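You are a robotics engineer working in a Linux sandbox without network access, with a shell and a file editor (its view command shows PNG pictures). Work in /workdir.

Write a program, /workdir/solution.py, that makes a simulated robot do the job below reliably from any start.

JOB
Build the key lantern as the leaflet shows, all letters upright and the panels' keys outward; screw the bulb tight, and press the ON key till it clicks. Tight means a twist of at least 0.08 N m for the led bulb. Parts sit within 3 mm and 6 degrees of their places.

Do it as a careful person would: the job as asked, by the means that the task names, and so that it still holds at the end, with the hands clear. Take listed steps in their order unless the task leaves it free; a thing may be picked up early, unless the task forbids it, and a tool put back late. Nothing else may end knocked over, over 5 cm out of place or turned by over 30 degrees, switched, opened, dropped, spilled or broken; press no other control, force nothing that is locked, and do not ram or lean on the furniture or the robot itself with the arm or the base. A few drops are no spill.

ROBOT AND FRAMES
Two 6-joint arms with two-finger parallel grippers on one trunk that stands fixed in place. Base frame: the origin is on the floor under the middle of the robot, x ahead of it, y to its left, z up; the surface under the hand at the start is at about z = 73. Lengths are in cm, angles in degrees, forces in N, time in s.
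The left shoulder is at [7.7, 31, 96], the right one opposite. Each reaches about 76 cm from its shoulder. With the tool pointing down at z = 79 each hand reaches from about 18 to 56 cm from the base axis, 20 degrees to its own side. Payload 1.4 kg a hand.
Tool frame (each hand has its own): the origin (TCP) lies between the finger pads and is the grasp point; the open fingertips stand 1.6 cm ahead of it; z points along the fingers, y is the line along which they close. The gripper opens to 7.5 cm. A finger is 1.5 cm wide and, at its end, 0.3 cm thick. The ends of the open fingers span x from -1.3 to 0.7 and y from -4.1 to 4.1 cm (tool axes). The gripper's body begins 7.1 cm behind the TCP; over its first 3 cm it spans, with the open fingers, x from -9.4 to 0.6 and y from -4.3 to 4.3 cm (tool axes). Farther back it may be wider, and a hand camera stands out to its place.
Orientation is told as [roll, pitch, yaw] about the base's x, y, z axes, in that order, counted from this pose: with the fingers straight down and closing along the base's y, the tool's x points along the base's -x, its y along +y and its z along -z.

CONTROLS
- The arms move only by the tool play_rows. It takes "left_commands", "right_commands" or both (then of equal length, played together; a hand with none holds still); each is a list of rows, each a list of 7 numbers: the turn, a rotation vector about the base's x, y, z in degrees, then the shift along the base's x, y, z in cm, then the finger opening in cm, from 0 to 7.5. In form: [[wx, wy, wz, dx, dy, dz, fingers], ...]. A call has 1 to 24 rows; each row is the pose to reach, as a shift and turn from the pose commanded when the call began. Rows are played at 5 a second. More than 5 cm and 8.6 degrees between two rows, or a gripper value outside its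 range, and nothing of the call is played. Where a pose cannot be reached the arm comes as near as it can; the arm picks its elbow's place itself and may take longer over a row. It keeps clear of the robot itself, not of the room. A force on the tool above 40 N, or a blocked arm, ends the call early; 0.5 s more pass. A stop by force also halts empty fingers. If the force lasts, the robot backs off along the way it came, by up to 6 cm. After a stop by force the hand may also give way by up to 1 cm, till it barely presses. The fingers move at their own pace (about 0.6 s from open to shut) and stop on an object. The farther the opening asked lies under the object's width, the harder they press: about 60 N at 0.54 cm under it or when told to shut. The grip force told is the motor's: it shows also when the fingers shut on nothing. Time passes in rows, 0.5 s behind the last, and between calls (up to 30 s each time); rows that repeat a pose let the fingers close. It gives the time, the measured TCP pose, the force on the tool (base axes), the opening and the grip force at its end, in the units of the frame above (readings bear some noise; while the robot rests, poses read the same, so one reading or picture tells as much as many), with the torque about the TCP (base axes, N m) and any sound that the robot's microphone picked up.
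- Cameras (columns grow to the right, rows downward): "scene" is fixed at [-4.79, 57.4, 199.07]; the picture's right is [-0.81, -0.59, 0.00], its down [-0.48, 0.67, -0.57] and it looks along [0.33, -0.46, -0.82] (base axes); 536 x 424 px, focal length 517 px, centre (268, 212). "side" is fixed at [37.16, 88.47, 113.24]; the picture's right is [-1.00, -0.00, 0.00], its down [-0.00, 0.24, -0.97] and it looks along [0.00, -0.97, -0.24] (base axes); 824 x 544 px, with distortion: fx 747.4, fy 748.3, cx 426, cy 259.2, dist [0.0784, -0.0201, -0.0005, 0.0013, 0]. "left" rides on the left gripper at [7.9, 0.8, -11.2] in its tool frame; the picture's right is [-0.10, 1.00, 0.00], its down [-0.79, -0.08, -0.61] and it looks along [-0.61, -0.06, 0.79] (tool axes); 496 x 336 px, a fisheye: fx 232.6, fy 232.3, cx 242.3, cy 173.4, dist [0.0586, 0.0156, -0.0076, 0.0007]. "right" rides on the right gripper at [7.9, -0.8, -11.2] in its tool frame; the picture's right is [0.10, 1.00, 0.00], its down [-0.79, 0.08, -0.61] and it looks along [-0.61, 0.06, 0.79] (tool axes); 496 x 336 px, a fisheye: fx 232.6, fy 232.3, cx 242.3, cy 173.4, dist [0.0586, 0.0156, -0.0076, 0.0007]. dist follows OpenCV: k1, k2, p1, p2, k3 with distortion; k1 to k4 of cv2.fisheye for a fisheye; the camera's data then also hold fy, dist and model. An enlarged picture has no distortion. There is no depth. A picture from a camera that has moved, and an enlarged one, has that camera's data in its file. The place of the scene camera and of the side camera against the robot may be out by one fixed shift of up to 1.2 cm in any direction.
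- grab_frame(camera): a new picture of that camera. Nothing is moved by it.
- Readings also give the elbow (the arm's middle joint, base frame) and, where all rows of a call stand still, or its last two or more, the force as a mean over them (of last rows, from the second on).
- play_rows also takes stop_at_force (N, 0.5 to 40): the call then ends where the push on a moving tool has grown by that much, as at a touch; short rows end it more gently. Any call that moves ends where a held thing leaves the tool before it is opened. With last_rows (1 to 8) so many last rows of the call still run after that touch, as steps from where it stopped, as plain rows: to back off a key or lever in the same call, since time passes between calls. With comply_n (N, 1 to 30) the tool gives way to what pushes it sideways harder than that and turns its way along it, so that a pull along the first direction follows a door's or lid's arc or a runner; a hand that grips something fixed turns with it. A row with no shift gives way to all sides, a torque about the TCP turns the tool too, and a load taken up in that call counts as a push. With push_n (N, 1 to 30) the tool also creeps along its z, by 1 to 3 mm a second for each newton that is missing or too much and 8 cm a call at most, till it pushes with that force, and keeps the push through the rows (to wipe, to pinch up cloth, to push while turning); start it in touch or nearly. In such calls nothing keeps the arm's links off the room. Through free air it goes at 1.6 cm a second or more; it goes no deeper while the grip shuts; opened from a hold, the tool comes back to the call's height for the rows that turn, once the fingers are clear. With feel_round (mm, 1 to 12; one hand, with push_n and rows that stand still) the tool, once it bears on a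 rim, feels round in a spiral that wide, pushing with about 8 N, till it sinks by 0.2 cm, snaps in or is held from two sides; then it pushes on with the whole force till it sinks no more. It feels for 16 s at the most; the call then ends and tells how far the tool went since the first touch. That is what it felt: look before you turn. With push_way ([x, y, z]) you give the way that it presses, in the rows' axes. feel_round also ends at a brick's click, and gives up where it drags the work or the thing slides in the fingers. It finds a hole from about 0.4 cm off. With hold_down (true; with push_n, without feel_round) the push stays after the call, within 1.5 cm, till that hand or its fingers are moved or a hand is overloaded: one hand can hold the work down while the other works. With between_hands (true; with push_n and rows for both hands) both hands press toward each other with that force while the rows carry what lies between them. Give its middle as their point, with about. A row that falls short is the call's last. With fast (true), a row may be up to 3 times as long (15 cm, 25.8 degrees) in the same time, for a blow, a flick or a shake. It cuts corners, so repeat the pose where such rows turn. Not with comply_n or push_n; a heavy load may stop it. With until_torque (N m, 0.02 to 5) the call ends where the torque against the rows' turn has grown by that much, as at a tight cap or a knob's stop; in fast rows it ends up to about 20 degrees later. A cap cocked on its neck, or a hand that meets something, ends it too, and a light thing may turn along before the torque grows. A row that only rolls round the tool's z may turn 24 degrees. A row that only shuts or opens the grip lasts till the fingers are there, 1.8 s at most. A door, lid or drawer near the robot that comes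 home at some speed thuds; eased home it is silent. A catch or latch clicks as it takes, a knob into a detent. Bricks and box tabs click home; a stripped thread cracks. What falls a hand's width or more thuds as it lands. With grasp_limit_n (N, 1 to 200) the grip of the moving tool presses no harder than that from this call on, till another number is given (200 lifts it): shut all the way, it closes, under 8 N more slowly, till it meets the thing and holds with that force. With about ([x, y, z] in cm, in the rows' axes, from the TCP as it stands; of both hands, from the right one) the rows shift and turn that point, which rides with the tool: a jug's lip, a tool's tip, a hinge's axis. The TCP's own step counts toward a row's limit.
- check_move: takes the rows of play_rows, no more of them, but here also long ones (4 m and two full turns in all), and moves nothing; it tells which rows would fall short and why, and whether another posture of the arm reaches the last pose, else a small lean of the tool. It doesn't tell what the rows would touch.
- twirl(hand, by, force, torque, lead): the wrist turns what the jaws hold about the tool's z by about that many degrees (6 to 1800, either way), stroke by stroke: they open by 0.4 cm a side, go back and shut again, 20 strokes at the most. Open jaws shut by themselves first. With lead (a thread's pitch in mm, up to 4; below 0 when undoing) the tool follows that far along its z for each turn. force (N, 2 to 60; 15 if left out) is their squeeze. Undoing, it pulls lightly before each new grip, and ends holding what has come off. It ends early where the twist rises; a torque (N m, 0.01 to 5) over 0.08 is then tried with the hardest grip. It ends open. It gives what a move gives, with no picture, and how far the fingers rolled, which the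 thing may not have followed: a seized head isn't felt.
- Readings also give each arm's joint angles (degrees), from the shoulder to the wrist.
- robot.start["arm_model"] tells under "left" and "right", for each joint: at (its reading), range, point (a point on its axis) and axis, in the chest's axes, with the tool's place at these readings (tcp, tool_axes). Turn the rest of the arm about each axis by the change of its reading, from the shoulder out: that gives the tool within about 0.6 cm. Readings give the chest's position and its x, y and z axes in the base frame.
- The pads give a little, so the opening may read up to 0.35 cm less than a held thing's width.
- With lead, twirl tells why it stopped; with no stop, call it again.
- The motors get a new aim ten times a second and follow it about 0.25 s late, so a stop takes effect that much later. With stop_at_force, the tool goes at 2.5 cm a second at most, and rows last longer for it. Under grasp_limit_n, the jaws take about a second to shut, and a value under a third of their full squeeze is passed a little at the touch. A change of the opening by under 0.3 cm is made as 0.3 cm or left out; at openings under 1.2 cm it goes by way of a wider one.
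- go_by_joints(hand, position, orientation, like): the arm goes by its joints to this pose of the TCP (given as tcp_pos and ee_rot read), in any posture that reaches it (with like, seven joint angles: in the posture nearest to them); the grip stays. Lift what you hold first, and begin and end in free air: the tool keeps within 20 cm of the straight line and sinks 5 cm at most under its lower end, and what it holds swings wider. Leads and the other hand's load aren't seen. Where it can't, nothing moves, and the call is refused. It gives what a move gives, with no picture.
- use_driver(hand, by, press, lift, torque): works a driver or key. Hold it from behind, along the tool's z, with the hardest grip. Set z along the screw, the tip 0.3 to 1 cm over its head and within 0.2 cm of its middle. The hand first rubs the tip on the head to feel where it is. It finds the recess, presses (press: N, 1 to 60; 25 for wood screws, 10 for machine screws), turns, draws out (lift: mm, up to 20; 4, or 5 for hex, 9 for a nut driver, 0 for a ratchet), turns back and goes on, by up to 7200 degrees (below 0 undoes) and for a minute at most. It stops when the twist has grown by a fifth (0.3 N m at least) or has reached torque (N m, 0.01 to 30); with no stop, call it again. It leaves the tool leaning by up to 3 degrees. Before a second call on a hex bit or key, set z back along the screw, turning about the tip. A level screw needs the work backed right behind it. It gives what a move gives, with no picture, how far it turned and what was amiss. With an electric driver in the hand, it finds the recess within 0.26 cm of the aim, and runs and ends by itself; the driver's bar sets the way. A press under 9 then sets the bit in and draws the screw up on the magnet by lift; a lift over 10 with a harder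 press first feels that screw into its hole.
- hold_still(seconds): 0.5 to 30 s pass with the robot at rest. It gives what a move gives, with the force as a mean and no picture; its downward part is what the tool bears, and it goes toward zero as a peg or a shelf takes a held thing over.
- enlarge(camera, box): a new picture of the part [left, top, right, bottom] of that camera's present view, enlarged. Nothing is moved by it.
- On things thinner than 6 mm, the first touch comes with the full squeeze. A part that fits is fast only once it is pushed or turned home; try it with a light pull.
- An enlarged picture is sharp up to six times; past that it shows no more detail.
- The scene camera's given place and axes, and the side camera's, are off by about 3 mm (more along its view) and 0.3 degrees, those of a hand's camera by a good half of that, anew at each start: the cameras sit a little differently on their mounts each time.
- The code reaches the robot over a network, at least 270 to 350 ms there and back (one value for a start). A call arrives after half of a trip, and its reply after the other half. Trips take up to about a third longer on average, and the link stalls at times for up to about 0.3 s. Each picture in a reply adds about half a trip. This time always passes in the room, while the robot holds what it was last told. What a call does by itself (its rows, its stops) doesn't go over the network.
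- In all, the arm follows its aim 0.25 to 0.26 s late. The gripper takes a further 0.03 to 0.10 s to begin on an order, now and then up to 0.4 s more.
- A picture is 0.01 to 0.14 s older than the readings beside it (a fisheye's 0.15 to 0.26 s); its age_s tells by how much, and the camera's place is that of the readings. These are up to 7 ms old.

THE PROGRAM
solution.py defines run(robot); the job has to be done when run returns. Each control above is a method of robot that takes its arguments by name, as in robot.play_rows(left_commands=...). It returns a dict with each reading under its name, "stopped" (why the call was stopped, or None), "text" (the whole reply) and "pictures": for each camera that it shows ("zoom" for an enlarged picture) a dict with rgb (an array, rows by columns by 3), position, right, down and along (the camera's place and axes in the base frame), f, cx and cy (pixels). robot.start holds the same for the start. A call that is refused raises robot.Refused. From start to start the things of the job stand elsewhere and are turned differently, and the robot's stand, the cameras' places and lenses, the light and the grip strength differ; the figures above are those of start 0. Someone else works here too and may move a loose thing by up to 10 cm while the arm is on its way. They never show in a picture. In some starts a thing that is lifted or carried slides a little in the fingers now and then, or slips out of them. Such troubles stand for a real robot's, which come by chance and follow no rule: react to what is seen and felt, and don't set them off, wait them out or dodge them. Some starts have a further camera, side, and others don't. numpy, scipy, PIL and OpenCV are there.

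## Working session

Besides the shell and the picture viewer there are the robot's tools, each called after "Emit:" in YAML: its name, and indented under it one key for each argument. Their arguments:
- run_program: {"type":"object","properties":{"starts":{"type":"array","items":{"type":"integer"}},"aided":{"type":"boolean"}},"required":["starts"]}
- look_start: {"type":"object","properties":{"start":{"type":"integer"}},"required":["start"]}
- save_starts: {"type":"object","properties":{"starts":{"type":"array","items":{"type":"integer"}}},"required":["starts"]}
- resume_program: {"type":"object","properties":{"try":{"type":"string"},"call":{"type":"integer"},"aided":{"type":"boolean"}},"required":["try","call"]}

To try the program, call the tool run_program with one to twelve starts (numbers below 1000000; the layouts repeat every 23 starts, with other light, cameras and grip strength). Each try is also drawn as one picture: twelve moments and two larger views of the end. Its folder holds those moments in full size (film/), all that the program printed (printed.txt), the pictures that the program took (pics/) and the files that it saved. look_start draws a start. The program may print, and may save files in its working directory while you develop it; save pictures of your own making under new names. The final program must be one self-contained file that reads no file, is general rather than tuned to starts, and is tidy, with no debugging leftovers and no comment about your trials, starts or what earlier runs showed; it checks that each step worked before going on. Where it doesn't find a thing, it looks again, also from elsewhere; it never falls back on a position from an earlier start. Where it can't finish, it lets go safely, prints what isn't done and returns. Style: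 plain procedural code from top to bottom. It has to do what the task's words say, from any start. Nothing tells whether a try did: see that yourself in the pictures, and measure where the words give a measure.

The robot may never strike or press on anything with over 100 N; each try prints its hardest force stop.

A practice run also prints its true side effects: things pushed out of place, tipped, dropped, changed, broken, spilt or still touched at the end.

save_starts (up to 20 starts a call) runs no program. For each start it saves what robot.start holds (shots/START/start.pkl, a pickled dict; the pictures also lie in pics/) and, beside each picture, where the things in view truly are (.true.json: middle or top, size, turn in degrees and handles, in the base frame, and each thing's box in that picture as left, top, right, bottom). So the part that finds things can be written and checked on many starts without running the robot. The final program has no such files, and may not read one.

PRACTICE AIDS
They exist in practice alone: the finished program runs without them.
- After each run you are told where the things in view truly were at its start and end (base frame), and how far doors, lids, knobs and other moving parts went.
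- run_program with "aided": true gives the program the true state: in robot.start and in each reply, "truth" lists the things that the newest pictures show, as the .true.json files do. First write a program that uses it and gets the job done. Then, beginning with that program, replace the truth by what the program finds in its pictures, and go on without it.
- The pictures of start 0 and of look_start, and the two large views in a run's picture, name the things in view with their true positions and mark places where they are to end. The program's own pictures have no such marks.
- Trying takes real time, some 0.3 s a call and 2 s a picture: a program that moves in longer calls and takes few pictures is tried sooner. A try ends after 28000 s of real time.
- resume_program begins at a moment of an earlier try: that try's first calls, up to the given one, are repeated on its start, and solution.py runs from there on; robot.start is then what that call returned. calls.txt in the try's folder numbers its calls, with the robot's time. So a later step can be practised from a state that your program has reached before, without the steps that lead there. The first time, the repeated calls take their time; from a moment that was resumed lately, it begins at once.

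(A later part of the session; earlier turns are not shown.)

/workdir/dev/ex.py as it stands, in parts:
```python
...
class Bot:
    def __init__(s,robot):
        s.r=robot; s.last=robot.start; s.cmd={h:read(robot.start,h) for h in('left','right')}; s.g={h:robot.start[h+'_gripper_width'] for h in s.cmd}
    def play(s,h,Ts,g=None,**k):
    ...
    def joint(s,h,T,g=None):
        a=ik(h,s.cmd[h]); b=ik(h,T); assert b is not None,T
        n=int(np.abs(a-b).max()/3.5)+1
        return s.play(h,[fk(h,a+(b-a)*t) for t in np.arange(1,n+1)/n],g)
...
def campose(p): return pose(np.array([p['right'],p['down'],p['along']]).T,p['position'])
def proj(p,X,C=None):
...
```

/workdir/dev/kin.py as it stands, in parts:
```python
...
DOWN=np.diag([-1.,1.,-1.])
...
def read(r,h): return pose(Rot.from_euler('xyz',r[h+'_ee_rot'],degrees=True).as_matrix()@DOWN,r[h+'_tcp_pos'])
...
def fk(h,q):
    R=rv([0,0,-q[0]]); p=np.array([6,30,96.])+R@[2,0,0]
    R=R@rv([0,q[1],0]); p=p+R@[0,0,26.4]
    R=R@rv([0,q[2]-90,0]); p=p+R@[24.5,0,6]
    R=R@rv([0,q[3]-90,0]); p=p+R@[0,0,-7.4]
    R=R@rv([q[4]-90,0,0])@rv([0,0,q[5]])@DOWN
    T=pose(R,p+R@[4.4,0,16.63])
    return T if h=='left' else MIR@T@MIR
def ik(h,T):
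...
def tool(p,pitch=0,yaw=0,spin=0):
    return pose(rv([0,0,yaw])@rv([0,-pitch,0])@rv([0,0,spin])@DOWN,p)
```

View /workdir/m.png

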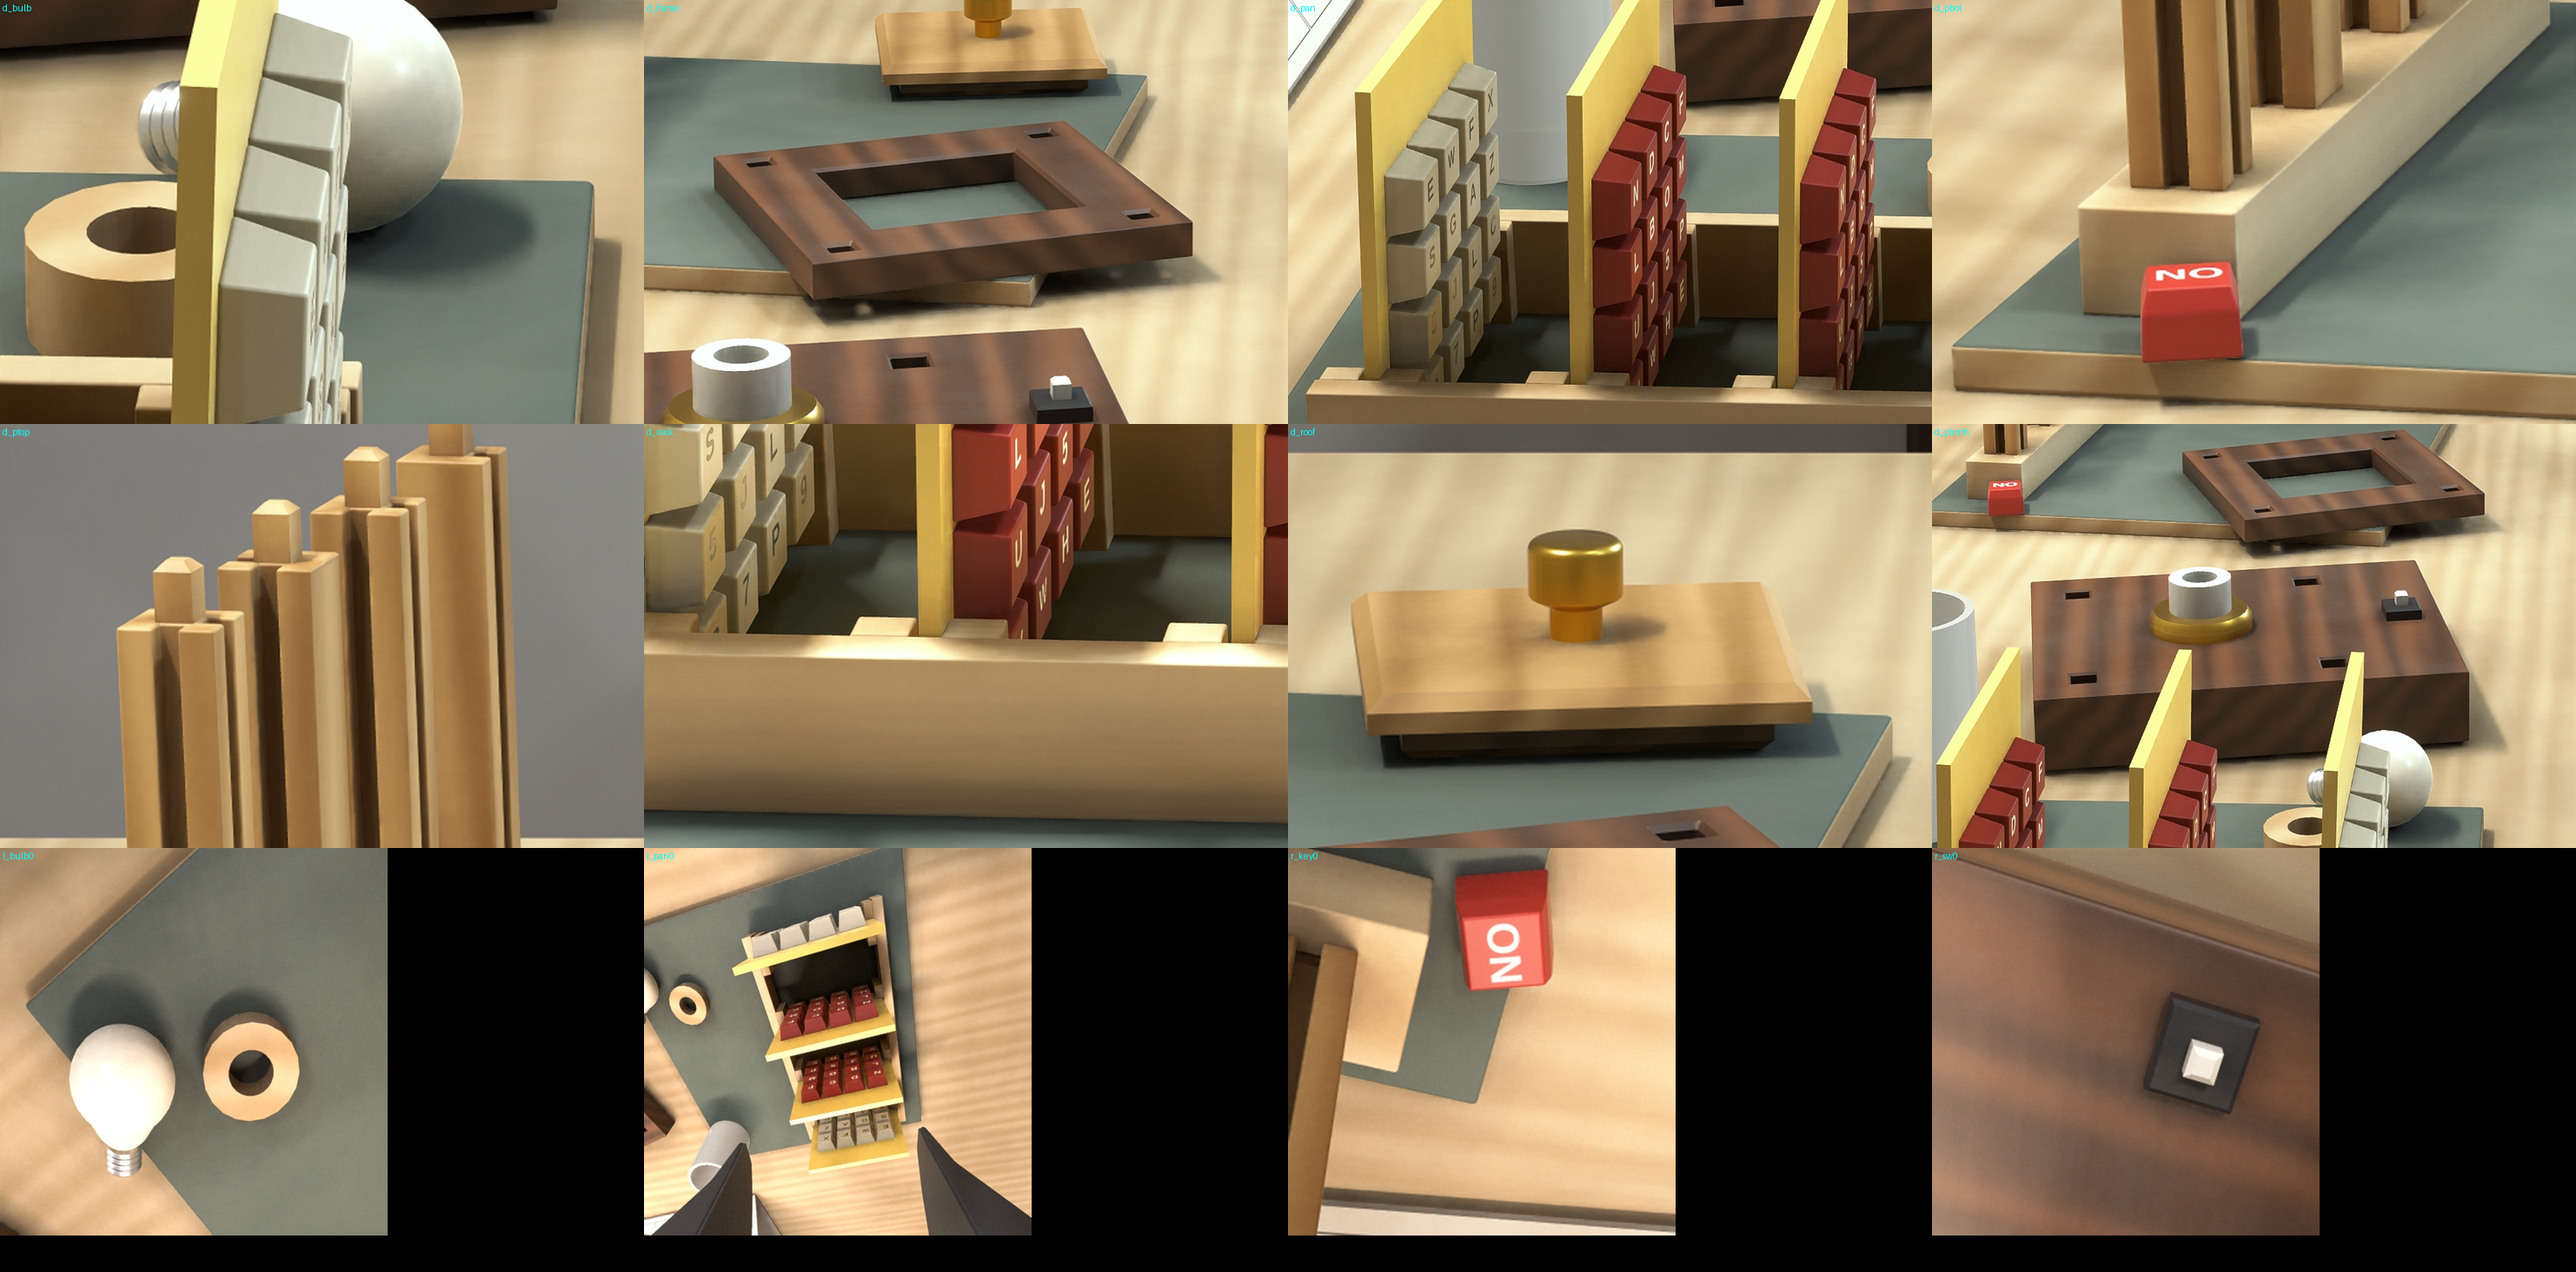

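```bash
cd /workdir && cat > dev/a4.py <<'E'
from vis0 import *
import matplotlib; matplotlib.use('Agg'); import matplotlib.pyplot as plt
log=pickle.load(open('/workdir/runs/011_start23/log.pkl','rb'))
fig,ax=plt.subplots(2,6,figsize=(20,7))
for j in range(6):
    L=[l for l in log if l[0]==j]
    qc=np.array([l[1] for l in L]); qr=np.array([ik('right',read(l[2],'right')) for l in L])
    g0=cv2.cvtColor(L[0][3]['rgb'],cv2.COLOR_RGB2GRAY); pts=cv2.goodFeaturesToTrack(cv2.GaussianBlur(g0,(0,0),1.5),60,.05,10)
    P=[pts]; gp=g0
    for l in L[1:]:
        g=cv2.cvtColor(l[3]['rgb'],cv2.COLOR_RGB2GRAY); n,st,e=cv2.calcOpticalFlowPyrLK(gp,g,P[-1],None,winSize=(31,31),maxLevel=4); P.append(n); gp=g
    P=np.array(P)[:,:,0]
    p=L[0][3]; C=campose(p); d=np.c_[(P[0]+.5-[p['cx'],p['cy']])/p['f'],np.ones(len(pts))]@C[:3,:3].T; X=C[:3,3]+d*((76.2-C[2,3])/d[:,2:])
    mount=inv(read(L[0][2],'right'))@C
    e=np.zeros(6); e[j]=.1
    Jp=(proj(p,X,fk('right',qr[0]+e)@mount)-proj(p,X,fk('right',qr[0])@mount))*10
    tr=[]
    for k in range(len(L)):
        o=qr[k].copy(); o[j]=qr[0][j]
        r=P[k]+.5-proj(p,X,fk('right',o)@mount)
        tr.append(np.median((r*Jp).sum(1)/(Jp*Jp).sum(1)))
    ax[0,j].plot(qc[:,j]-qc[:,j].mean(),qr[:,j]-qc[:,j].mean(),'o-'); ax[0,j].grid(); ax[0,j].set_title(f'J{j+1} read vs cmd')
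    ax[1,j].plot(qr[:,j]-qr[0,j],tr,'o-'); ax[1,j].grid(); ax[1,j].set_title('seen vs read')
    print(j,(qr.max(0)-qr.min(0)).round(2))
plt.tight_layout(); plt.savefig('/workdir/m.png',dpi=80)
print(log[5][2]['text'])
E
cd dev && python a4.py
```

```text
Traceback (most recent call last):
  File "/workdir/dev/a4.py", line 2, in <module>
    import matplotlib; matplotlib.use('Agg'); import matplotlib.pyplot as plt
    ^^^^^^^^^^^^^^^^^
ModuleNotFoundError: No module named 'matplotlib'
```

View /workdir/m.png

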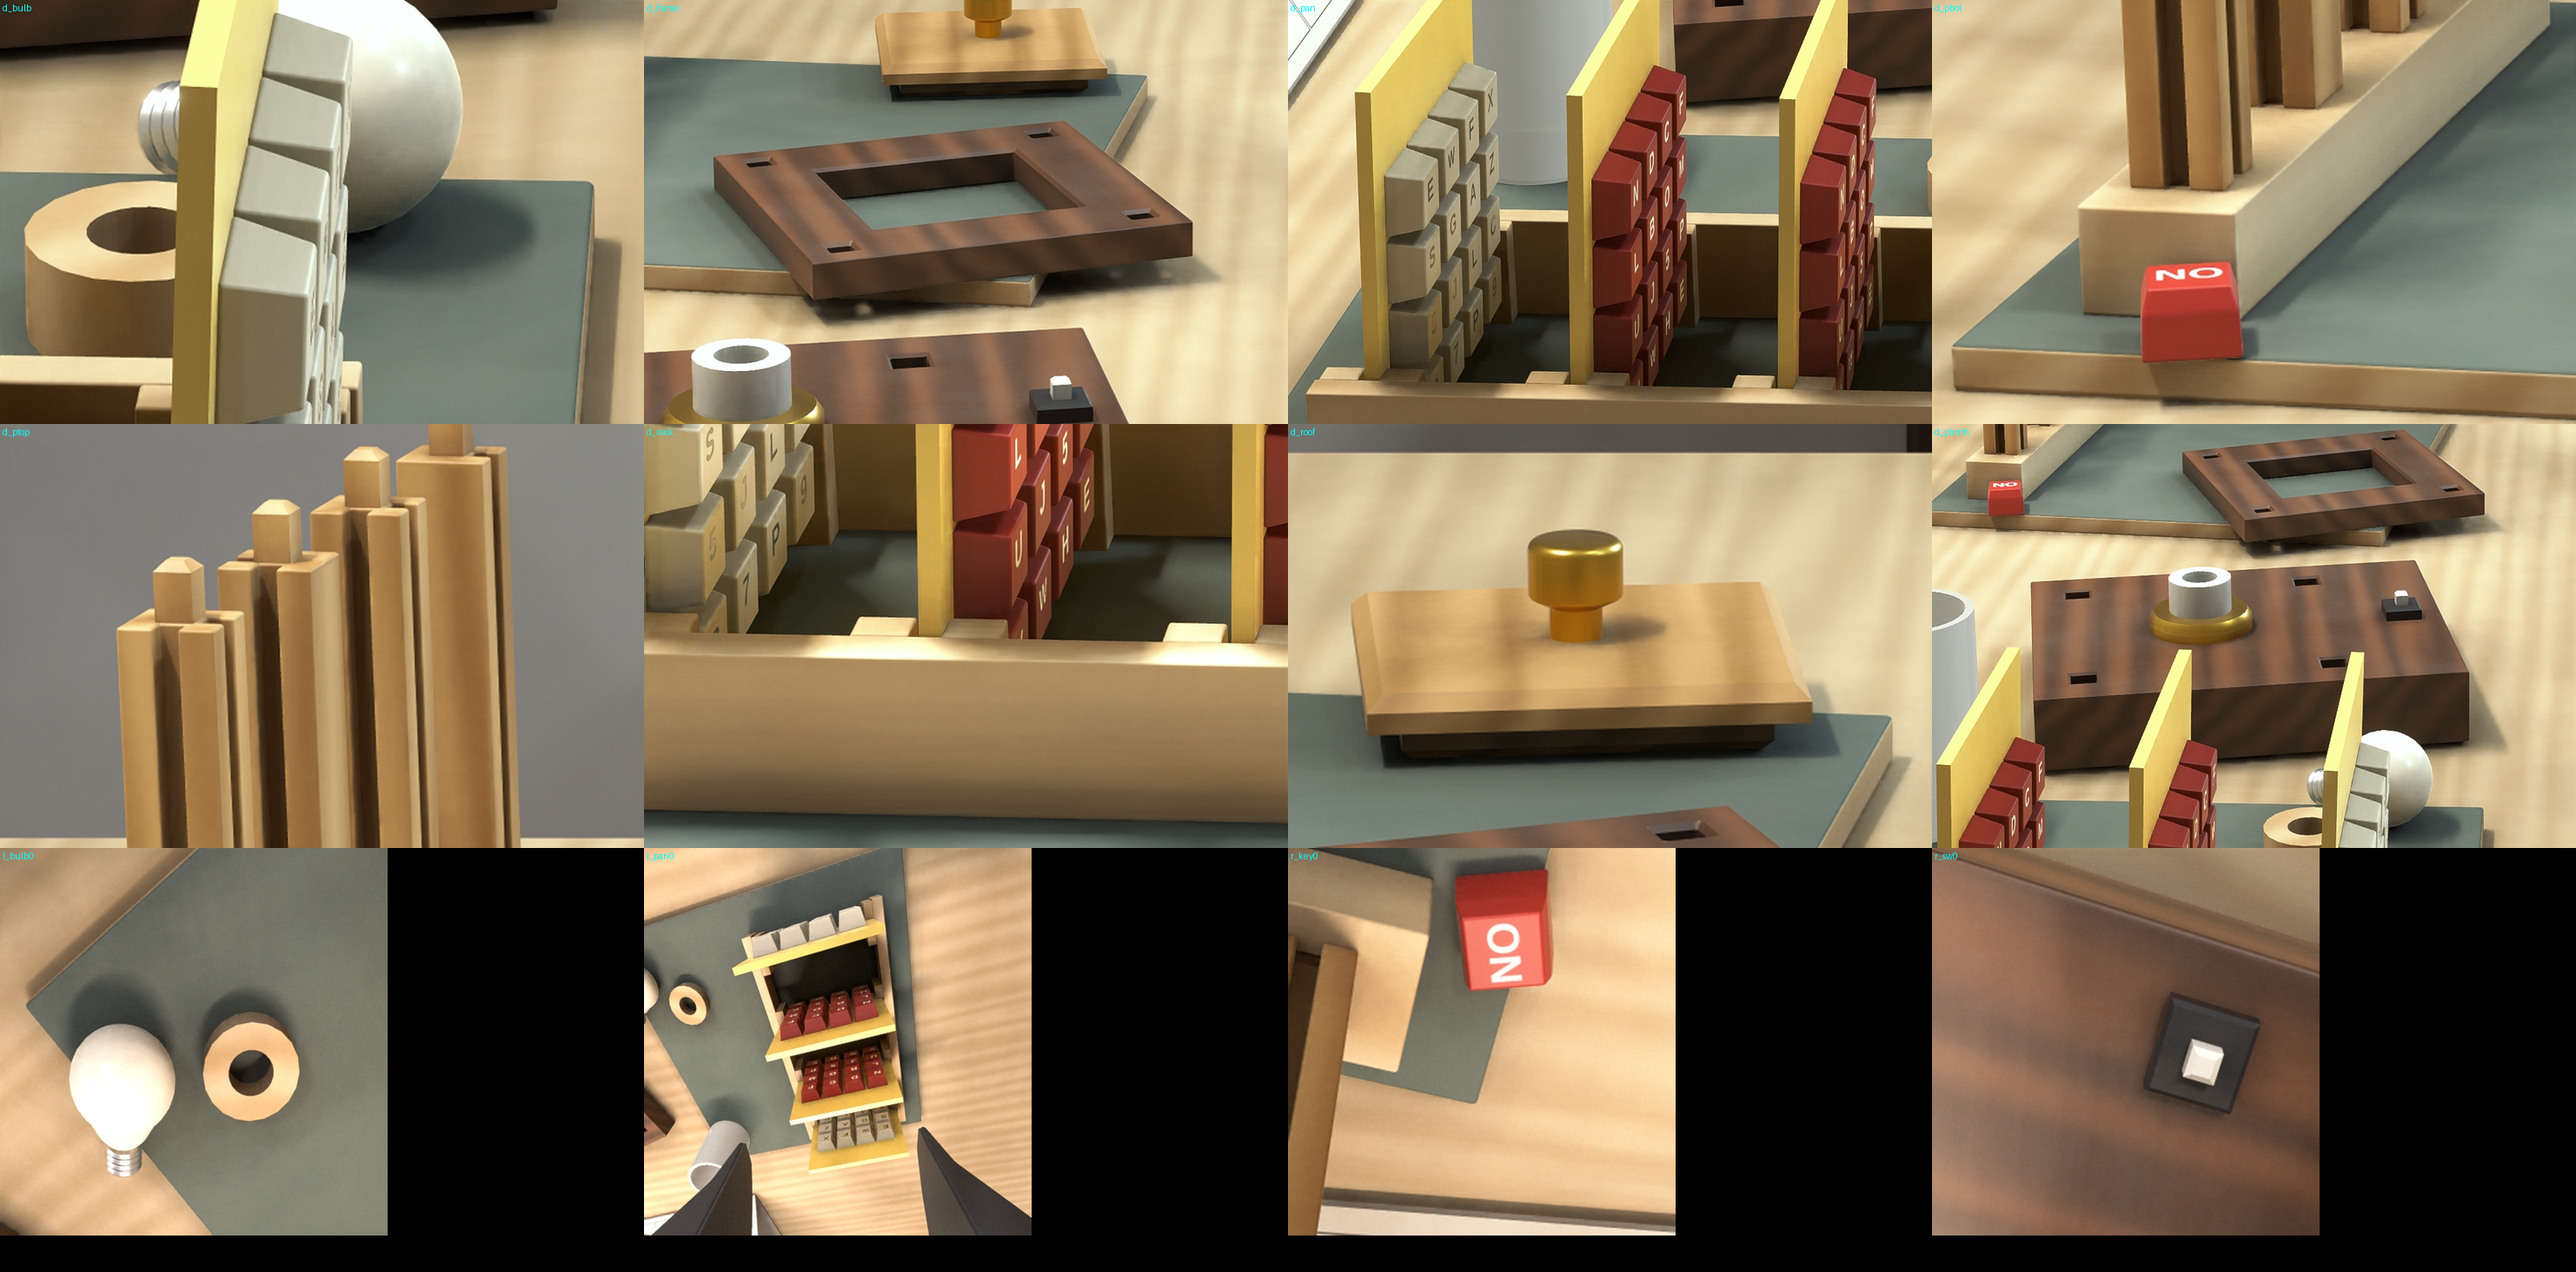

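```bash
cd /workdir/dev && python - <<'E'
import re
s=open('a4.py').read()
s=s.replace("import matplotlib; matplotlib.use('Agg'); import matplotlib.pyplot as plt\n","").replace("fig,ax=plt.subplots(2,6,figsize=(20,7))\n","")
s=re.sub(r"    ax\[0,j\].*\n    ax\[1,j\].*\n","    f=lambda v:' '.join('%4d'%round(x*100) for x in v)\n    print('cmd-rd',f(qc[:,j]-qr[:,j])); print('step  ',f(np.r_[0,np.diff(qr[:,j])])); print('seen-r',f(tr-(qr[:,j]-qr[0,j])))\n",s)
s=s.replace("plt.tight_layout(); plt.savefig('/workdir/m.png',dpi=80)\n","")
open('a4.py','w').write(s)
E
python a4.py
```

```text
cmd-rd   11   24   33   48   48   38   49   35   35   38   39   16    6   -7  -10  -14  -28  -41  -53  -59  -55
step      0    3    7    1   17   26    5   30   16   13   15    8   -6   -3  -13  -13   -2   -3   -3  -11  -20
seen-r    0   -3   -9   -9   -3   -7   -7   -9  -10  -10  -10   -9   -3    2   13   27   28   30   30   31   28
0 [1.39 0.3  0.46 0.34 0.04 0.16]
cmd-rd   84   68  106   81   87  108  100  104  118  118  111   73   30   -8  -46  -82 -121 -159 -141 -168 -150
step      0   56    2   65   34   19   48   36   26   41   46   -1    3   -2   -2   -3   -1   -2  -57  -13  -58
seen-r    0   -6   -4  -14    4  -16  -19  -20  -22  -27  -30  -32  -27  -22  -25  -13  -15  -14  -13   -6   -6
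1 [0.13 3.74 0.41 0.38 0.15 0.16]
cmd-rd   11   62   60  102   83   94  116   76  116   80   92   53   15  -25  -48  -36  -48  -77  -54  -54  -43
step      0  -14   37   -5   54   25   14   76   -4   72   24    3    1    4  -13  -48  -24   -7  -60  -36  -46
seen-r    0   -1   -2   -3   -3   -4   -3   -7  -11  -15  -21  -19  -19  -21  -18  -12  -10  -15  -10   -3   -6
2 [0.21 0.21 3.03 0.14 0.13 0.16]
cmd-rd   69   72   60   92   67   90   83  108   81   84  102   48   15  -22  -55  -84 -113  -64  -72 -112  -58
step      0   33   48    4   60   13   43   12   63   32   18   19   -3    0   -3   -7   -7  -85  -28    4  -89
seen-r    0  -16  -21  -24  -22  -25  -29  -31  -31  -39  -43  -48  -48  -46  -45  -44  -47  -33  -34  -30  -20
3 [0.23 0.1  0.65 3.46 0.15 0.15]
cmd-rd   64   69   55   82   66   73   68   53   51   45   72   35   12  -14  -53  -47  -84  -80  -76  -73  -68
step      0   31   50    8   53   29   41   51   38   42    9    1  -13  -10    3  -42    1  -40  -40  -39  -41
seen-r    1   -4    9  -16  -10   -8   -4   -6   -3   12  -19  -12   -2    7    8   -1   17   20   18    8   17
4 [0.23 0.19 0.29 0.23 3.53 0.13]
cmd-rd   79   70   75   85   77   76   72   73   76   65   67   31    0  -46  -64  -90  -72  -66  -80  -56  -88
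step      0   45   31   26   44   38   39   35   34   47   34    0   -5   10  -18  -10  -54  -42  -22  -59   -4
seen-r   -1  -16  -17  -10  -48  -23  -51  -38  -21  -55  -51  -55  -68  -47  -55  -37  -63  -70  -61  -45  -77
5 [0.23 0.09 0.2  0.21 0.3  3.76]
t: 14.3
left_tcp_pos: [27.17, 44.86, 98.72]
left_ee_rot: [0.3, 0.3, 0.5]
left_force: [-0.2, 0.0, -0.2]
left_torque: [0.04, -0.01, 0.0]
left_gripper_width: 7.5
left_grip_force: 0.1
left_joint angles: [-30.0, 5.3, 0.0, 97.5, 77.3, 90.4, -29.5]
left_elbow: [9.79, 32.19, 122.31]
right_tcp_pos: [41.88, -12.26, 90.25]
right_ee_rot: [0.3, -15.0, 25.8]
right_force: [-2.4, -1.7, -0.8]
right_torque: [0.02, 0.01, 0.02]
right_gripper_width: 7.5
right_grip_force: 0.1
right_joint angles: [26.2, 25.6, 0.0, 90.1, 49.4, 89.8, 0.3]
right_elbow: [18.01, -24.1, 119.8]
right joints allow a turn about the tool's z of: [120.0, -120.0]
chest position: [-0.0, 0.0, 95.99]
chest axes: [[1.0, 0.0, 0.0], [0.0, 1.0, 0.0], [0.0, 0.0, 1.0]]
```

```bash
cd /workdir
cat > solution.py <<'E'
import sys,os; sys.path.insert(0,'/workdir/dev')
from ex import *
DB=np.array([.4,1.2,.85,.85,.7,.75])
def run(robot):
    b=Bot(robot); h='right'; rng=np.random.default_rng(1); log=[]
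    def rd(): return (ik(h,read(b.last,h))+np.delete(b.last[h+'_joint angles'],2))/2
    def play(Q): b.play(h,[fk(h,q) for q in Q])
    V={'r1 3-1':[(-1)**k*a for k,a in enumerate(np.linspace(3,1,12))]+[0],
       'r1 2-.8':[(-1)**k*a for k,a in enumerate(np.linspace(2,.8,12))]+[0],
       'r1 1.6-.6':[(-1)**k*a for k,a in enumerate(np.linspace(1.6,.6,12))]+[0],
       'r2 1.6-.6':[(-1)**k*a for k,a in enumerate(np.linspace(1.6,.6,8)) for _ in(0,1)]+[0]}
    for T in (tool([42,-12,90],15,26),tool([55,-20,88],40,10,30)):
      b.joint(h,T); q0=ik(h,T)
      for name,seq in V.items():
        E=[];t0=time.time();s0=b.last['t']
        for i in range(8):
            q=q0+rng.uniform(-2,2,6); play([q+rng.choice([-2,2],6)]); play([q]+[q+a*DB for a in seq]); E.append(rd()-q)
        E=np.array(E); print(name,'mean',E.mean(0),'sd',E.std(0),'%.1f s real %.1f sim'%(time.time()-t0,b.last['t']-s0))
      E=[]
      for i in range(8):
        q=q0+rng.uniform(-2,2,6); play([q+rng.choice([-2,2],6)]); play([q-2.5*DB]*2+[q-1*DB,q+.3*DB,q+DB]); E.append(rd()-q)
      E=np.array(E); print('oneway','mean',E.mean(0),'sd',E.std(0))
    print(robot.check_move(right_commands=[[0,0,0,0,0,0,7.5],[0,0,0,40,0,0,7.5]])['text'])
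E
```

```text
(no output)
```

Emit:
run_program:
  starts: [0,23]

```text
start 0: the program crashed; ended at 6 s after 3 calls; force stops 0; side effects: none; picture: runs/012_start0/film.png
truly, at the start (base frame, cm): lantern plinth middle [46.4, -10.2, 75.7], turned -80.0 degrees; frosted tube middle [57.2, 3.9, 77.9], turned 136.0 degrees; corner post middle [61.0, -36.8, 81.1], turned 82.0 degrees; corner post middle [60.2, -42.3, 81.1], turned -8.0 degrees; corner post middle [59.4, -47.9, 81.1], turned 82.0 degrees; corner post middle [58.6, -53.4, 81.1], turned 172.0 degrees; cream key panel middle [40.1, 20.3, 79.4], turned -92.0 degrees; red key panel middle [45.5, 20.1, 79.4], turned -92.0 degrees; cream key panel middle [56.3, 19.7, 79.4], turned -92.0 degrees; red key panel middle [50.9, 19.9, 79.4], turned -92.0 degrees; top frame middle [44.1, -36.0, 74.5], turned 111.0 degrees; lantern roof middle [43.6, -55.0, 75.5], turned -84.0 degrees; led bulb middle [40.6, 3.5, 75.2], turned -79.0 degrees; red keycap middle [60.5, -33.1, 74.6], turned 11.0 degrees; post board middle [51.2, -43.9, 74.5], turned -98.0 degrees; panel board middle [48.7, 15.0, 74.9], turned -92.0 degrees
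truly, at the end (base frame, cm): lantern plinth middle [46.4, -10.2, 75.7], turned -80.0 degrees; frosted tube middle [57.2, 3.9, 77.9], turned 136.0 degrees; corner post middle [61.0, -36.8, 81.1], turned 82.0 degrees; corner post middle [60.2, -42.3, 81.1], turned -8.0 degrees; corner post middle [59.4, -47.9, 81.1], turned 82.0 degrees; corner post middle [58.6, -53.4, 81.1], turned 172.0 degrees; cream key panel middle [40.1, 20.3, 79.4], turned -92.0 degrees; red key panel middle [45.5, 20.1, 79.4], turned -92.0 degrees; cream key panel middle [56.3, 19.7, 79.4], turned -92.0 degrees; red key panel middle [50.9, 19.9, 79.4], turned -92.0 degrees; top frame middle [44.1, -36.0, 74.5], turned 111.0 degrees; lantern roof middle [43.6, -55.0, 75.5], turned -84.0 degrees; led bulb middle [40.6, 3.5, 75.2], turned -79.0 degrees; red keycap middle [60.5, -33.1, 74.6], turned 11.0 degrees; panel board middle [48.7, 15.0, 74.9], turned -92.0 degrees; lantern leaflet middle [77.5, -18.3, 86.3], turned -89.0 degrees
Traceback (most recent call last):
  File "solution.py", line 17, in run
    q=q0+rng.uniform(-2,2,6); play([q+rng.choice([-2,2],6)]); play([q]+[q+a*DB for a in seq]); E.append(rd()-q)
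                                                              ~~~~^^^^^^^^^^^^^^^^^^^^^^^^^^^
  File "solution.py", line 7, in play
    def play(Q): b.play(h,[fk(h,q) for q in Q])
                 ~~~~~~^^^^^^^^^^^^^^^^^^^^^^^^
  File "/workdir/dev/ex.py", line 13, in play
    s.last=s.r.play_rows(**{h+'_commands':rows},**k); s.cmd[h]=Ts[i:i+24][-1]
           ~~~~~~~~~~~~~^^^^^^^^^^^^^^^^^^^^^^^^^^^^
Refused: row 2 steps farther than a row can; nothing moved

start 23: the program crashed; ended at 6 s after 3 calls; force stops 0; side effects: none; picture: runs/012_start23/film.png
truly, at the start (base frame, cm): lantern plinth middle [46.4, -10.2, 75.7], turned -80.0 degrees; frosted tube middle [57.2, 3.9, 77.9], turned 136.0 degrees; corner post middle [61.0, -36.8, 81.1], turned 82.0 degrees; corner post middle [60.2, -42.3, 81.1], turned -8.0 degrees; corner post middle [59.4, -47.9, 81.1], turned 82.0 degrees; corner post middle [58.6, -53.4, 81.1], turned 172.0 degrees; cream key panel middle [40.1, 20.3, 79.4], turned -92.0 degrees; red key panel middle [45.5, 20.1, 79.4], turned -92.0 degrees; cream key panel middle [56.3, 19.7, 79.4], turned -92.0 degrees; red key panel middle [50.9, 19.9, 79.4], turned -92.0 degrees; top frame middle [44.1, -36.0, 74.5], turned 111.0 degrees; lantern roof middle [43.6, -55.0, 75.5], turned -84.0 degrees; led bulb middle [40.6, 3.5, 75.2], turned -79.0 degrees; red keycap middle [60.5, -33.1, 74.6], turned 11.0 degrees; post board middle [51.2, -43.9, 74.5], turned -98.0 degrees; panel board middle [48.7, 15.0, 74.9], turned -92.0 degrees
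truly, at the end (base frame, cm): lantern plinth middle [46.4, -10.2, 75.7], turned -80.0 degrees; frosted tube middle [57.2, 3.9, 77.9], turned 136.0 degrees; corner post middle [61.0, -36.8, 81.1], turned 82.0 degrees; corner post middle [60.2, -42.3, 81.1], turned -8.0 degrees; corner post middle [59.4, -47.9, 81.1], turned 82.0 degrees; corner post middle [58.6, -53.4, 81.1], turned 172.0 degrees; cream key panel middle [40.1, 20.3, 79.4], turned -92.0 degrees; red key panel middle [45.5, 20.1, 79.4], turned -92.0 degrees; cream key panel middle [56.3, 19.7, 79.4], turned -92.0 degrees; red key panel middle [50.9, 19.9, 79.4], turned -92.0 degrees; top frame middle [44.1, -36.0, 74.5], turned 111.0 degrees; lantern roof middle [43.6, -55.0, 75.5], turned -84.0 degrees; led bulb middle [40.6, 3.5, 75.2], turned -79.0 degrees; red keycap middle [60.5, -33.1, 74.6], turned 11.0 degrees; panel board middle [48.7, 15.0, 74.9], turned -92.0 degrees; lantern leaflet middle [77.5, -18.3, 86.3], turned -89.0 degrees
Traceback (most recent call last):
  File "solution.py", line 17, in run
    q=q0+rng.uniform(-2,2,6); play([q+rng.choice([-2,2],6)]); play([q]+[q+a*DB for a in seq]); E.append(rd()-q)
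                                                              ~~~~^^^^^^^^^^^^^^^^^^^^^^^^^^^
  File "solution.py", line 7, in play
    def play(Q): b.play(h,[fk(h,q) for q in Q])
                 ~~~~~~^^^^^^^^^^^^^^^^^^^^^^^^
  File "/workdir/dev/ex.py", line 13, in play
    s.last=s.r.play_rows(**{h+'_commands':rows},**k); s.cmd[h]=Ts[i:i+24][-1]
           ~~~~~~~~~~~~~^^^^^^^^^^^^^^^^^^^^^^^^^^^^
Refused: row 2 steps farther than a row can; nothing moved
```

```bash
cd /workdir && sed -i 's/^DB=.*/DB=np.array([.4,1.2,-.85,-.85,.7,.75])/' solution.py
```

```text
(no output)
```

Emit:
run_program:
  starts: [0]

```text
start 0: the program crashed; ended at 53 s after 22 calls; force stops 0; side effects: none; picture: runs/013_start0/film.png
truly, at the start (base frame, cm): lantern plinth middle [46.4, -10.2, 75.7], turned -80.0 degrees; frosted tube middle [57.2, 3.9, 77.9], turned 136.0 degrees; corner post middle [61.0, -36.8, 81.1], turned 82.0 degrees; corner post middle [60.2, -42.3, 81.1], turned -8.0 degrees; corner post middle [59.4, -47.9, 81.1], turned 82.0 degrees; corner post middle [58.6, -53.4, 81.1], turned 172.0 degrees; cream key panel middle [40.1, 20.3, 79.4], turned -92.0 degrees; red key panel middle [45.5, 20.1, 79.4], turned -92.0 degrees; cream key panel middle [56.3, 19.7, 79.4], turned -92.0 degrees; red key panel middle [50.9, 19.9, 79.4], turned -92.0 degrees; top frame middle [44.1, -36.0, 74.5], turned 111.0 degrees; lantern roof middle [43.6, -55.0, 75.5], turned -84.0 degrees; led bulb middle [40.6, 3.5, 75.2], turned -79.0 degrees; red keycap middle [60.5, -33.1, 74.6], turned 11.0 degrees; post board middle [51.2, -43.9, 74.5], turned -98.0 degrees; panel board middle [48.7, 15.0, 74.9], turned -92.0 degrees
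truly, at the end (base frame, cm): lantern plinth middle [46.4, -10.2, 75.7], turned -80.0 degrees; frosted tube middle [57.2, 3.9, 77.9], turned 136.0 degrees; corner post middle [61.0, -36.8, 81.1], turned 82.0 degrees; corner post middle [60.2, -42.3, 81.1], turned -8.0 degrees; corner post middle [59.4, -47.9, 81.1], turned 82.0 degrees; corner post middle [58.6, -53.4, 81.1], turned 172.0 degrees; cream key panel middle [40.1, 20.3, 79.4], turned -92.0 degrees; red key panel middle [45.5, 20.1, 79.4], turned -92.0 degrees; cream key panel middle [56.3, 19.7, 79.4], turned -92.0 degrees; red key panel middle [50.9, 19.9, 79.4], turned -92.0 degrees; top frame middle [44.1, -36.0, 74.5], turned 111.0 degrees; lantern roof middle [43.6, -55.0, 75.5], turned -84.0 degrees; led bulb middle [40.6, 3.5, 75.2], turned -79.0 degrees; red keycap middle [60.5, -33.1, 74.6], turned 11.0 degrees; panel board middle [48.7, 15.0, 74.9], turned -92.0 degrees; lantern leaflet middle [77.5, -18.3, 86.3], turned -89.0 degrees
r1 3-1 mean [ 0.04  0.41  0.18 -0.05 -0.05  0.04] sd [0.14 0.18 0.32 0.19 0.05 0.13] 27.2 s real 38.2 sim
Traceback (most recent call last):
  File "solution.py", line 17, in run
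    q=q0+rng.uniform(-2,2,6); play([q+rng.choice([-2,2],6)]); play([q]+[q+a*DB for a in seq]); E.append(rd()-q)
                              ~~~~^^^^^^^^^^^^^^^^^^^^^^^^^^
  File "solution.py", line 7, in play
    def play(Q): b.play(h,[fk(h,q) for q in Q])
                 ~~~~~~^^^^^^^^^^^^^^^^^^^^^^^^
  File "/workdir/dev/ex.py", line 13, in play
    s.last=s.r.play_rows(**{h+'_commands':rows},**k); s.cmd[h]=Ts[i:i+24][-1]
           ~~~~~~~~~~~~~^^^^^^^^^^^^^^^^^^^^^^^^^^^^
Refused: row 1 steps farther than a row can; nothing moved
```

```bash
cd /workdir && cat > solution.py <<'E'
import sys,os; sys.path.insert(0,'/workdir/dev')
from ex import *
DB=np.array([.4,1.2,-.85,-.85,.7,.75])
def run(robot):
    b=Bot(robot); h='right'; rng=np.random.default_rng(1); log=[]
    def rd(): return (ik(h,read(b.last,h))+np.delete(b.last[h+'_joint angles'],2))/2
    def play(Q): b.play(h,[fk(h,q) for q in Q],fast=True)
    V={'r1 3-1':[(-1)**k*a for k,a in enumerate(np.linspace(3,1,12))]+[0],
       'r1 2.5-.5':[(-1)**k*a for k,a in enumerate(np.linspace(2.5,.5,12))]+[0],
       'r1 1.8-.8':[(-1)**k*a for k,a in enumerate(np.linspace(1.8,.8,8))]+[0],
       'r2 1.6-.6':[(-1)**k*a for k,a in enumerate(np.linspace(1.6,.6,8)) for _ in(0,1)]+[0],
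       'oneway':[-2.5,-2.5,-1,.3,1],
       'oneway slow':[-2.5,-2.5,-1,0,.33,.66,1]}
    s=int(os.getcwd().split('start')[-1])
    for T in (tool([42,-12,90],15,26),tool([55,-20,88],40,10,30)):
      b.joint(h,T); q0=ik(h,T)
      for name,seq in list(V.items())[s%3::3]:
        E=[];t0=time.time();s0=b.last['t']
        for i in range(8):
            q=q0+rng.uniform(-1,1,6); play([q+rng.choice([-2,2],6)]*2+[q]+[q+a*DB for a in seq]); E.append(rd()-q)
        E=np.array(E); print(name,'mean',E.mean(0),'sd',E.std(0),'%.1f s real %.1f sim'%(time.time()-t0,b.last['t']-s0))
    print(robot.check_move(right_commands=[[0,0,0,0,0,0,7.5],[0,0,0,40,0,0,7.5]])['text'][:600])
E
```

```text
(no output)
```

Emit:
run_program:
  starts: [0,1,2]

```text
start 0: the program ran to its end; ended at 151 s after 35 calls; force stops 0; side effects: none; picture: runs/014_start0/film.png
truly, at the start (base frame, cm): lantern plinth middle [46.4, -10.2, 75.7], turned -80.0 degrees; frosted tube middle [57.2, 3.9, 77.9], turned 136.0 degrees; corner post middle [61.0, -36.8, 81.1], turned 82.0 degrees; corner post middle [60.2, -42.3, 81.1], turned -8.0 degrees; corner post middle [59.4, -47.9, 81.1], turned 82.0 degrees; corner post middle [58.6, -53.4, 81.1], turned 172.0 degrees; cream key panel middle [40.1, 20.3, 79.4], turned -92.0 degrees; red key panel middle [45.5, 20.1, 79.4], turned -92.0 degrees; cream key panel middle [56.3, 19.7, 79.4], turned -92.0 degrees; red key panel middle [50.9, 19.9, 79.4], turned -92.0 degrees; top frame middle [44.1, -36.0, 74.5], turned 111.0 degrees; lantern roof middle [43.6, -55.0, 75.5], turned -84.0 degrees; led bulb middle [40.6, 3.5, 75.2], turned -79.0 degrees; red keycap middle [60.5, -33.1, 74.6], turned 11.0 degrees; post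 board middle [51.2, -43.9, 74.5], turned -98.0 degrees; panel board middle [48.7, 15.0, 74.9], turned -92.0 degrees
truly, at the end (base frame, cm): lantern plinth middle [46.4, -10.2, 75.7], turned -80.0 degrees; frosted tube middle [57.2, 3.9, 77.9], turned 136.0 degrees; corner post middle [61.0, -36.8, 81.1], turned 82.0 degrees; corner post middle [60.2, -42.3, 81.1], turned -8.0 degrees; corner post middle [59.4, -47.9, 81.1], turned 82.0 degrees; corner post middle [58.6, -53.4, 81.1], turned 172.0 degrees; cream key panel middle [40.1, 20.3, 79.4], turned -92.0 degrees; red key panel middle [45.5, 20.1, 79.4], turned -92.0 degrees; cream key panel middle [56.3, 19.7, 79.4], turned -92.0 degrees; red key panel middle [50.9, 19.9, 79.4], turned -92.0 degrees; top frame middle [44.1, -36.0, 74.5], turned 111.0 degrees; lantern roof middle [43.6, -55.0, 75.5], turned -84.0 degrees; led bulb middle [40.6, 3.5, 75.2], turned -79.0 degrees; red keycap middle [60.5, -33.1, 74.6], turned 11.0 degrees; lantern leaflet middle [77.5, -18.3, 86.3], turned -89.0 degrees; post board middle [51.2, -43.9, 74.5], turned -98.0 degrees
r1 3-1 mean [-0.01  0.36  0.22 -0.11 -0.08 -0.05] sd [0.09 0.22 0.29 0.22 0.08 0.11] 24.7 s real 32.6 sim
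r2 1.6-.6 mean [-0.05  0.26  0.04 -0.02 -0.09 -0.04] sd [0.1  0.27 0.34 0.27 0.07 0.12] 28.1 s real 38.9 sim
r1 3-1 mean [ 0.03  0.58  0.11 -0.07 -0.17 -0.02] sd [0.08 0.18 0.25 0.2  0.06 0.06] 24.4 s real 32.5 sim
r2 1.6-.6 mean [-0.07  0.3   0.19 -0.03 -0.15 -0.01] sd [0.12 0.16 0.29 0.24 0.12 0.09] 22.4 s real 38.9 sim
right hand would fall short: row 2 (row 2: the arm is stretched; short by 25.6 cm and 0.0 degrees; no clear posture reaches the last pose from here)

start 1: the program crashed; ended at 0 s after 1 calls; force stops 0; side effects: none; picture: runs/014_start1/film.png
truly, at the start (base frame, cm): lantern plinth middle [47.7, -7.4, 75.7], turned -85.0 degrees; frosted tube middle [54.3, 3.5, 77.1], turned 62.0 degrees; corner post middle [60.9, -29.1, 81.1], turned 96.0 degrees; corner post middle [61.4, -34.6, 81.1], turned 6.0 degrees; corner post middle [62.0, -40.2, 81.1], turned 96.0 degrees; corner post middle [62.6, -45.8, 81.1], turned -174.0 degrees; cream key panel middle [43.1, 26.1, 79.4], turned -88.0 degrees; red key panel middle [48.5, 26.3, 79.4], turned -88.0 degrees; cream key panel middle [59.2, 26.7, 79.4], turned -88.0 degrees; red key panel middle [53.9, 26.5, 79.4], turned -88.0 degrees; top frame middle [51.3, -26.9, 74.5], turned 11.0 degrees; lantern roof middle [41.8, -52.5, 75.4], turned 42.0 degrees; led bulb middle [34.4, 35.2, 74.4], turned -140.0 degrees; red keycap middle [36.8, -31.7, 73.7], turned 35.0 degrees; panel board middle [52.0, 21.4, 74.9], turned -88.0 degrees; post board middle [53.0, -38.3, 74.5], turned -84.0 degrees
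truly, at the end (base frame, cm): lantern plinth middle [47.7, -7.4, 75.7], turned -85.0 degrees; frosted tube middle [54.3, 3.5, 77.1], turned 62.0 degrees; corner post middle [60.9, -29.1, 81.1], turned 96.0 degrees; corner post middle [61.4, -34.6, 81.1], turned 6.0 degrees; corner post middle [62.0, -40.2, 81.1], turned 96.0 degrees; corner post middle [62.6, -45.8, 81.1], turned -174.0 degrees; cream key panel middle [43.1, 26.1, 79.4], turned -88.0 degrees; red key panel middle [48.5, 26.3, 79.4], turned -88.0 degrees; cream key panel middle [59.2, 26.7, 79.4], turned -88.0 degrees; red key panel middle [53.9, 26.5, 79.4], turned -88.0 degrees; top frame middle [51.3, -26.9, 74.5], turned 11.0 degrees; lantern roof middle [41.8, -52.5, 75.4], turned 42.0 degrees; led bulb middle [34.4, 35.2, 74.4], turned -140.0 degrees; red keycap middle [36.8, -31.7, 73.7], turned 35.0 degrees; panel board middle [52.0, 21.4, 74.9], turned -88.0 degrees; post board middle [53.0, -38.3, 74.5], turned -84.0 degrees
Traceback (most recent call last):
  File "solution.py", line 16, in run
    b.joint(h,T); q0=ik(h,T)
    ~~~~~~~^^^^^
  File "/workdir/dev/ex.py", line 23, in joint
    return s.play(h,[fk(h,a+(b-a)*t) for t in np.arange(1,n+1)/n],g)
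           ~~~~~~^^^^^^^^^^^^^^^^^^^^^^^^^^^^^^^^^^^^^^^^^^^^^^^^^^^
  File "/workdir/dev/ex.py", line 13, in play
    s.last=s.r.play_rows(**{h+'_commands':rows},**k); s.cmd[h]=Ts[i:i+24][-1]
           ~~~~~~~~~~~~~^^^^^^^^^^^^^^^^^^^^^^^^^^^^
Refused: 7.51 is not a number from 0 to 7.5

start 2: the program crashed; ended at 0 s after 1 calls; force stops 0; side effects: none; picture: runs/014_start2/film.png
truly, at the start (base frame, cm): lantern plinth middle [45.6, -2.5, 75.7], turned -110.0 degrees; frosted tube middle [55.8, 22.0, 77.9], turned -18.0 degrees; corner post middle [53.5, -20.6, 81.1], turned 90.0 degrees; corner post middle [53.5, -26.2, 81.1], turned 0.0 degrees; corner post middle [53.5, -31.8, 81.1], turned 90.0 degrees; corner post middle [53.5, -37.4, 81.1], turned 180.0 degrees; cream key panel middle [36.2, 34.1, 79.4], turned -95.0 degrees; red key panel middle [41.6, 33.6, 79.4], turned -95.0 degrees; cream key panel middle [52.3, 32.6, 79.4], turned -95.0 degrees; red key panel middle [46.9, 33.1, 79.4], turned -95.0 degrees; top frame middle [40.8, -23.8, 74.5], turned -90.0 degrees; lantern roof middle [31.7, -36.9, 75.4], turned -172.0 degrees; led bulb middle [25.4, 28.4, 74.4], turned 40.0 degrees; red keycap middle [58.2, -41.2, 73.9], turned -9.0 degrees; post board middle [44.8, -29.0, 74.5], turned -90.0 degrees; panel board middle [44.5, 28.3, 74.9], turned -95.0 degrees
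truly, at the end (base frame, cm): lantern plinth middle [45.6, -2.5, 75.7], turned -110.0 degrees; frosted tube middle [55.8, 22.0, 77.9], turned -18.0 degrees; corner post middle [53.5, -20.6, 81.1], turned 90.0 degrees; corner post middle [53.5, -26.2, 81.1], turned 0.0 degrees; corner post middle [53.5, -31.8, 81.1], turned 90.0 degrees; corner post middle [53.5, -37.4, 81.1], turned 180.0 degrees; cream key panel middle [36.2, 34.1, 79.4], turned -95.0 degrees; red key panel middle [41.6, 33.6, 79.4], turned -95.0 degrees; cream key panel middle [52.3, 32.6, 79.4], turned -95.0 degrees; red key panel middle [46.9, 33.1, 79.4], turned -95.0 degrees; top frame middle [40.8, -23.8, 74.5], turned -90.0 degrees; lantern roof middle [31.7, -36.9, 75.4], turned -172.0 degrees; led bulb middle [25.4, 28.4, 74.4], turned 40.0 degrees; red keycap middle [58.2, -41.2, 73.9], turned -9.0 degrees; post board middle [44.8, -29.0, 74.5], turned -90.0 degrees; panel board middle [44.5, 28.3, 74.9], turned -95.0 degrees
Traceback (most recent call last):
  File "solution.py", line 16, in run
    b.joint(h,T); q0=ik(h,T)
    ~~~~~~~^^^^^
  File "/workdir/dev/ex.py", line 23, in joint
    return s.play(h,[fk(h,a+(b-a)*t) for t in np.arange(1,n+1)/n],g)
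           ~~~~~~^^^^^^^^^^^^^^^^^^^^^^^^^^^^^^^^^^^^^^^^^^^^^^^^^^^
  File "/workdir/dev/ex.py", line 13, in play
    s.last=s.r.play_rows(**{h+'_commands':rows},**k); s.cmd[h]=Ts[i:i+24][-1]
           ~~~~~~~~~~~~~^^^^^^^^^^^^^^^^^^^^^^^^^^^^
Refused: 7.51 is not a number from 0 to 7.5
```

```bash
cd /workdir && sed -i "s/s.g={h:robot.start\[h+'_gripper_width'\]/s.g={h:min(7.5,robot.start[h+'_gripper_width'])/" dev/ex.py && cat > solution.py <<'E'
import sys,os; sys.path.insert(0,'/workdir/dev')
from ex import *
DB=np.array([.4,1.2,.85,.85,.7,.75])
def run(robot):
    b=Bot(robot); h='right'; rng=np.random.default_rng(1); log=[]
    def rd(): return (ik(h,read(b.last,h))+np.delete(b.last[h+'_joint angles'],2))/2
    def play(Q): b.play(h,[fk(h,q) for q in Q],fast=True)
    s=int(os.getcwd().split('start')[-1])
    T=tool([48,-15,88],30,15,20); t0=time.time()
    b.last=robot.go_by_joints(hand=h,position=list(T[:3,3]),orientation=list(Rot.from_matrix(T[:3,:3]@DOWN).as_euler('xyz',degrees=True))); b.cmd[h]=T; q0=ik(h,T)
    print(b.last['t'],time.time()-t0,b.last['text'][:200],q0-rd())
    for i in range(70):
        q=rd(); d=np.where(rng.normal(size=6)*1.0+q0-q>0,1,-1)
        if s%3==0: u=rng.uniform(.6,1.9,6); Q=[q+d*u*DB]
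        if s%3==1: u=rng.uniform(1,2.6,6); Q=[q+d*u*DB,q]
        if s%3==2: u=rng.uniform(0,.5,6); Q=[q-d*(DB+.7),q-d*(DB+.7),q+d*(DB*.5+u),q+d*(DB+u)]
        play(Q); log.append((q,d,u,Q,rd(),b.last[h+'_force'],b.last[h+'_torque']))
    pickle.dump(log,open('log.pkl','wb'))
E
```

```text
(no output)
```

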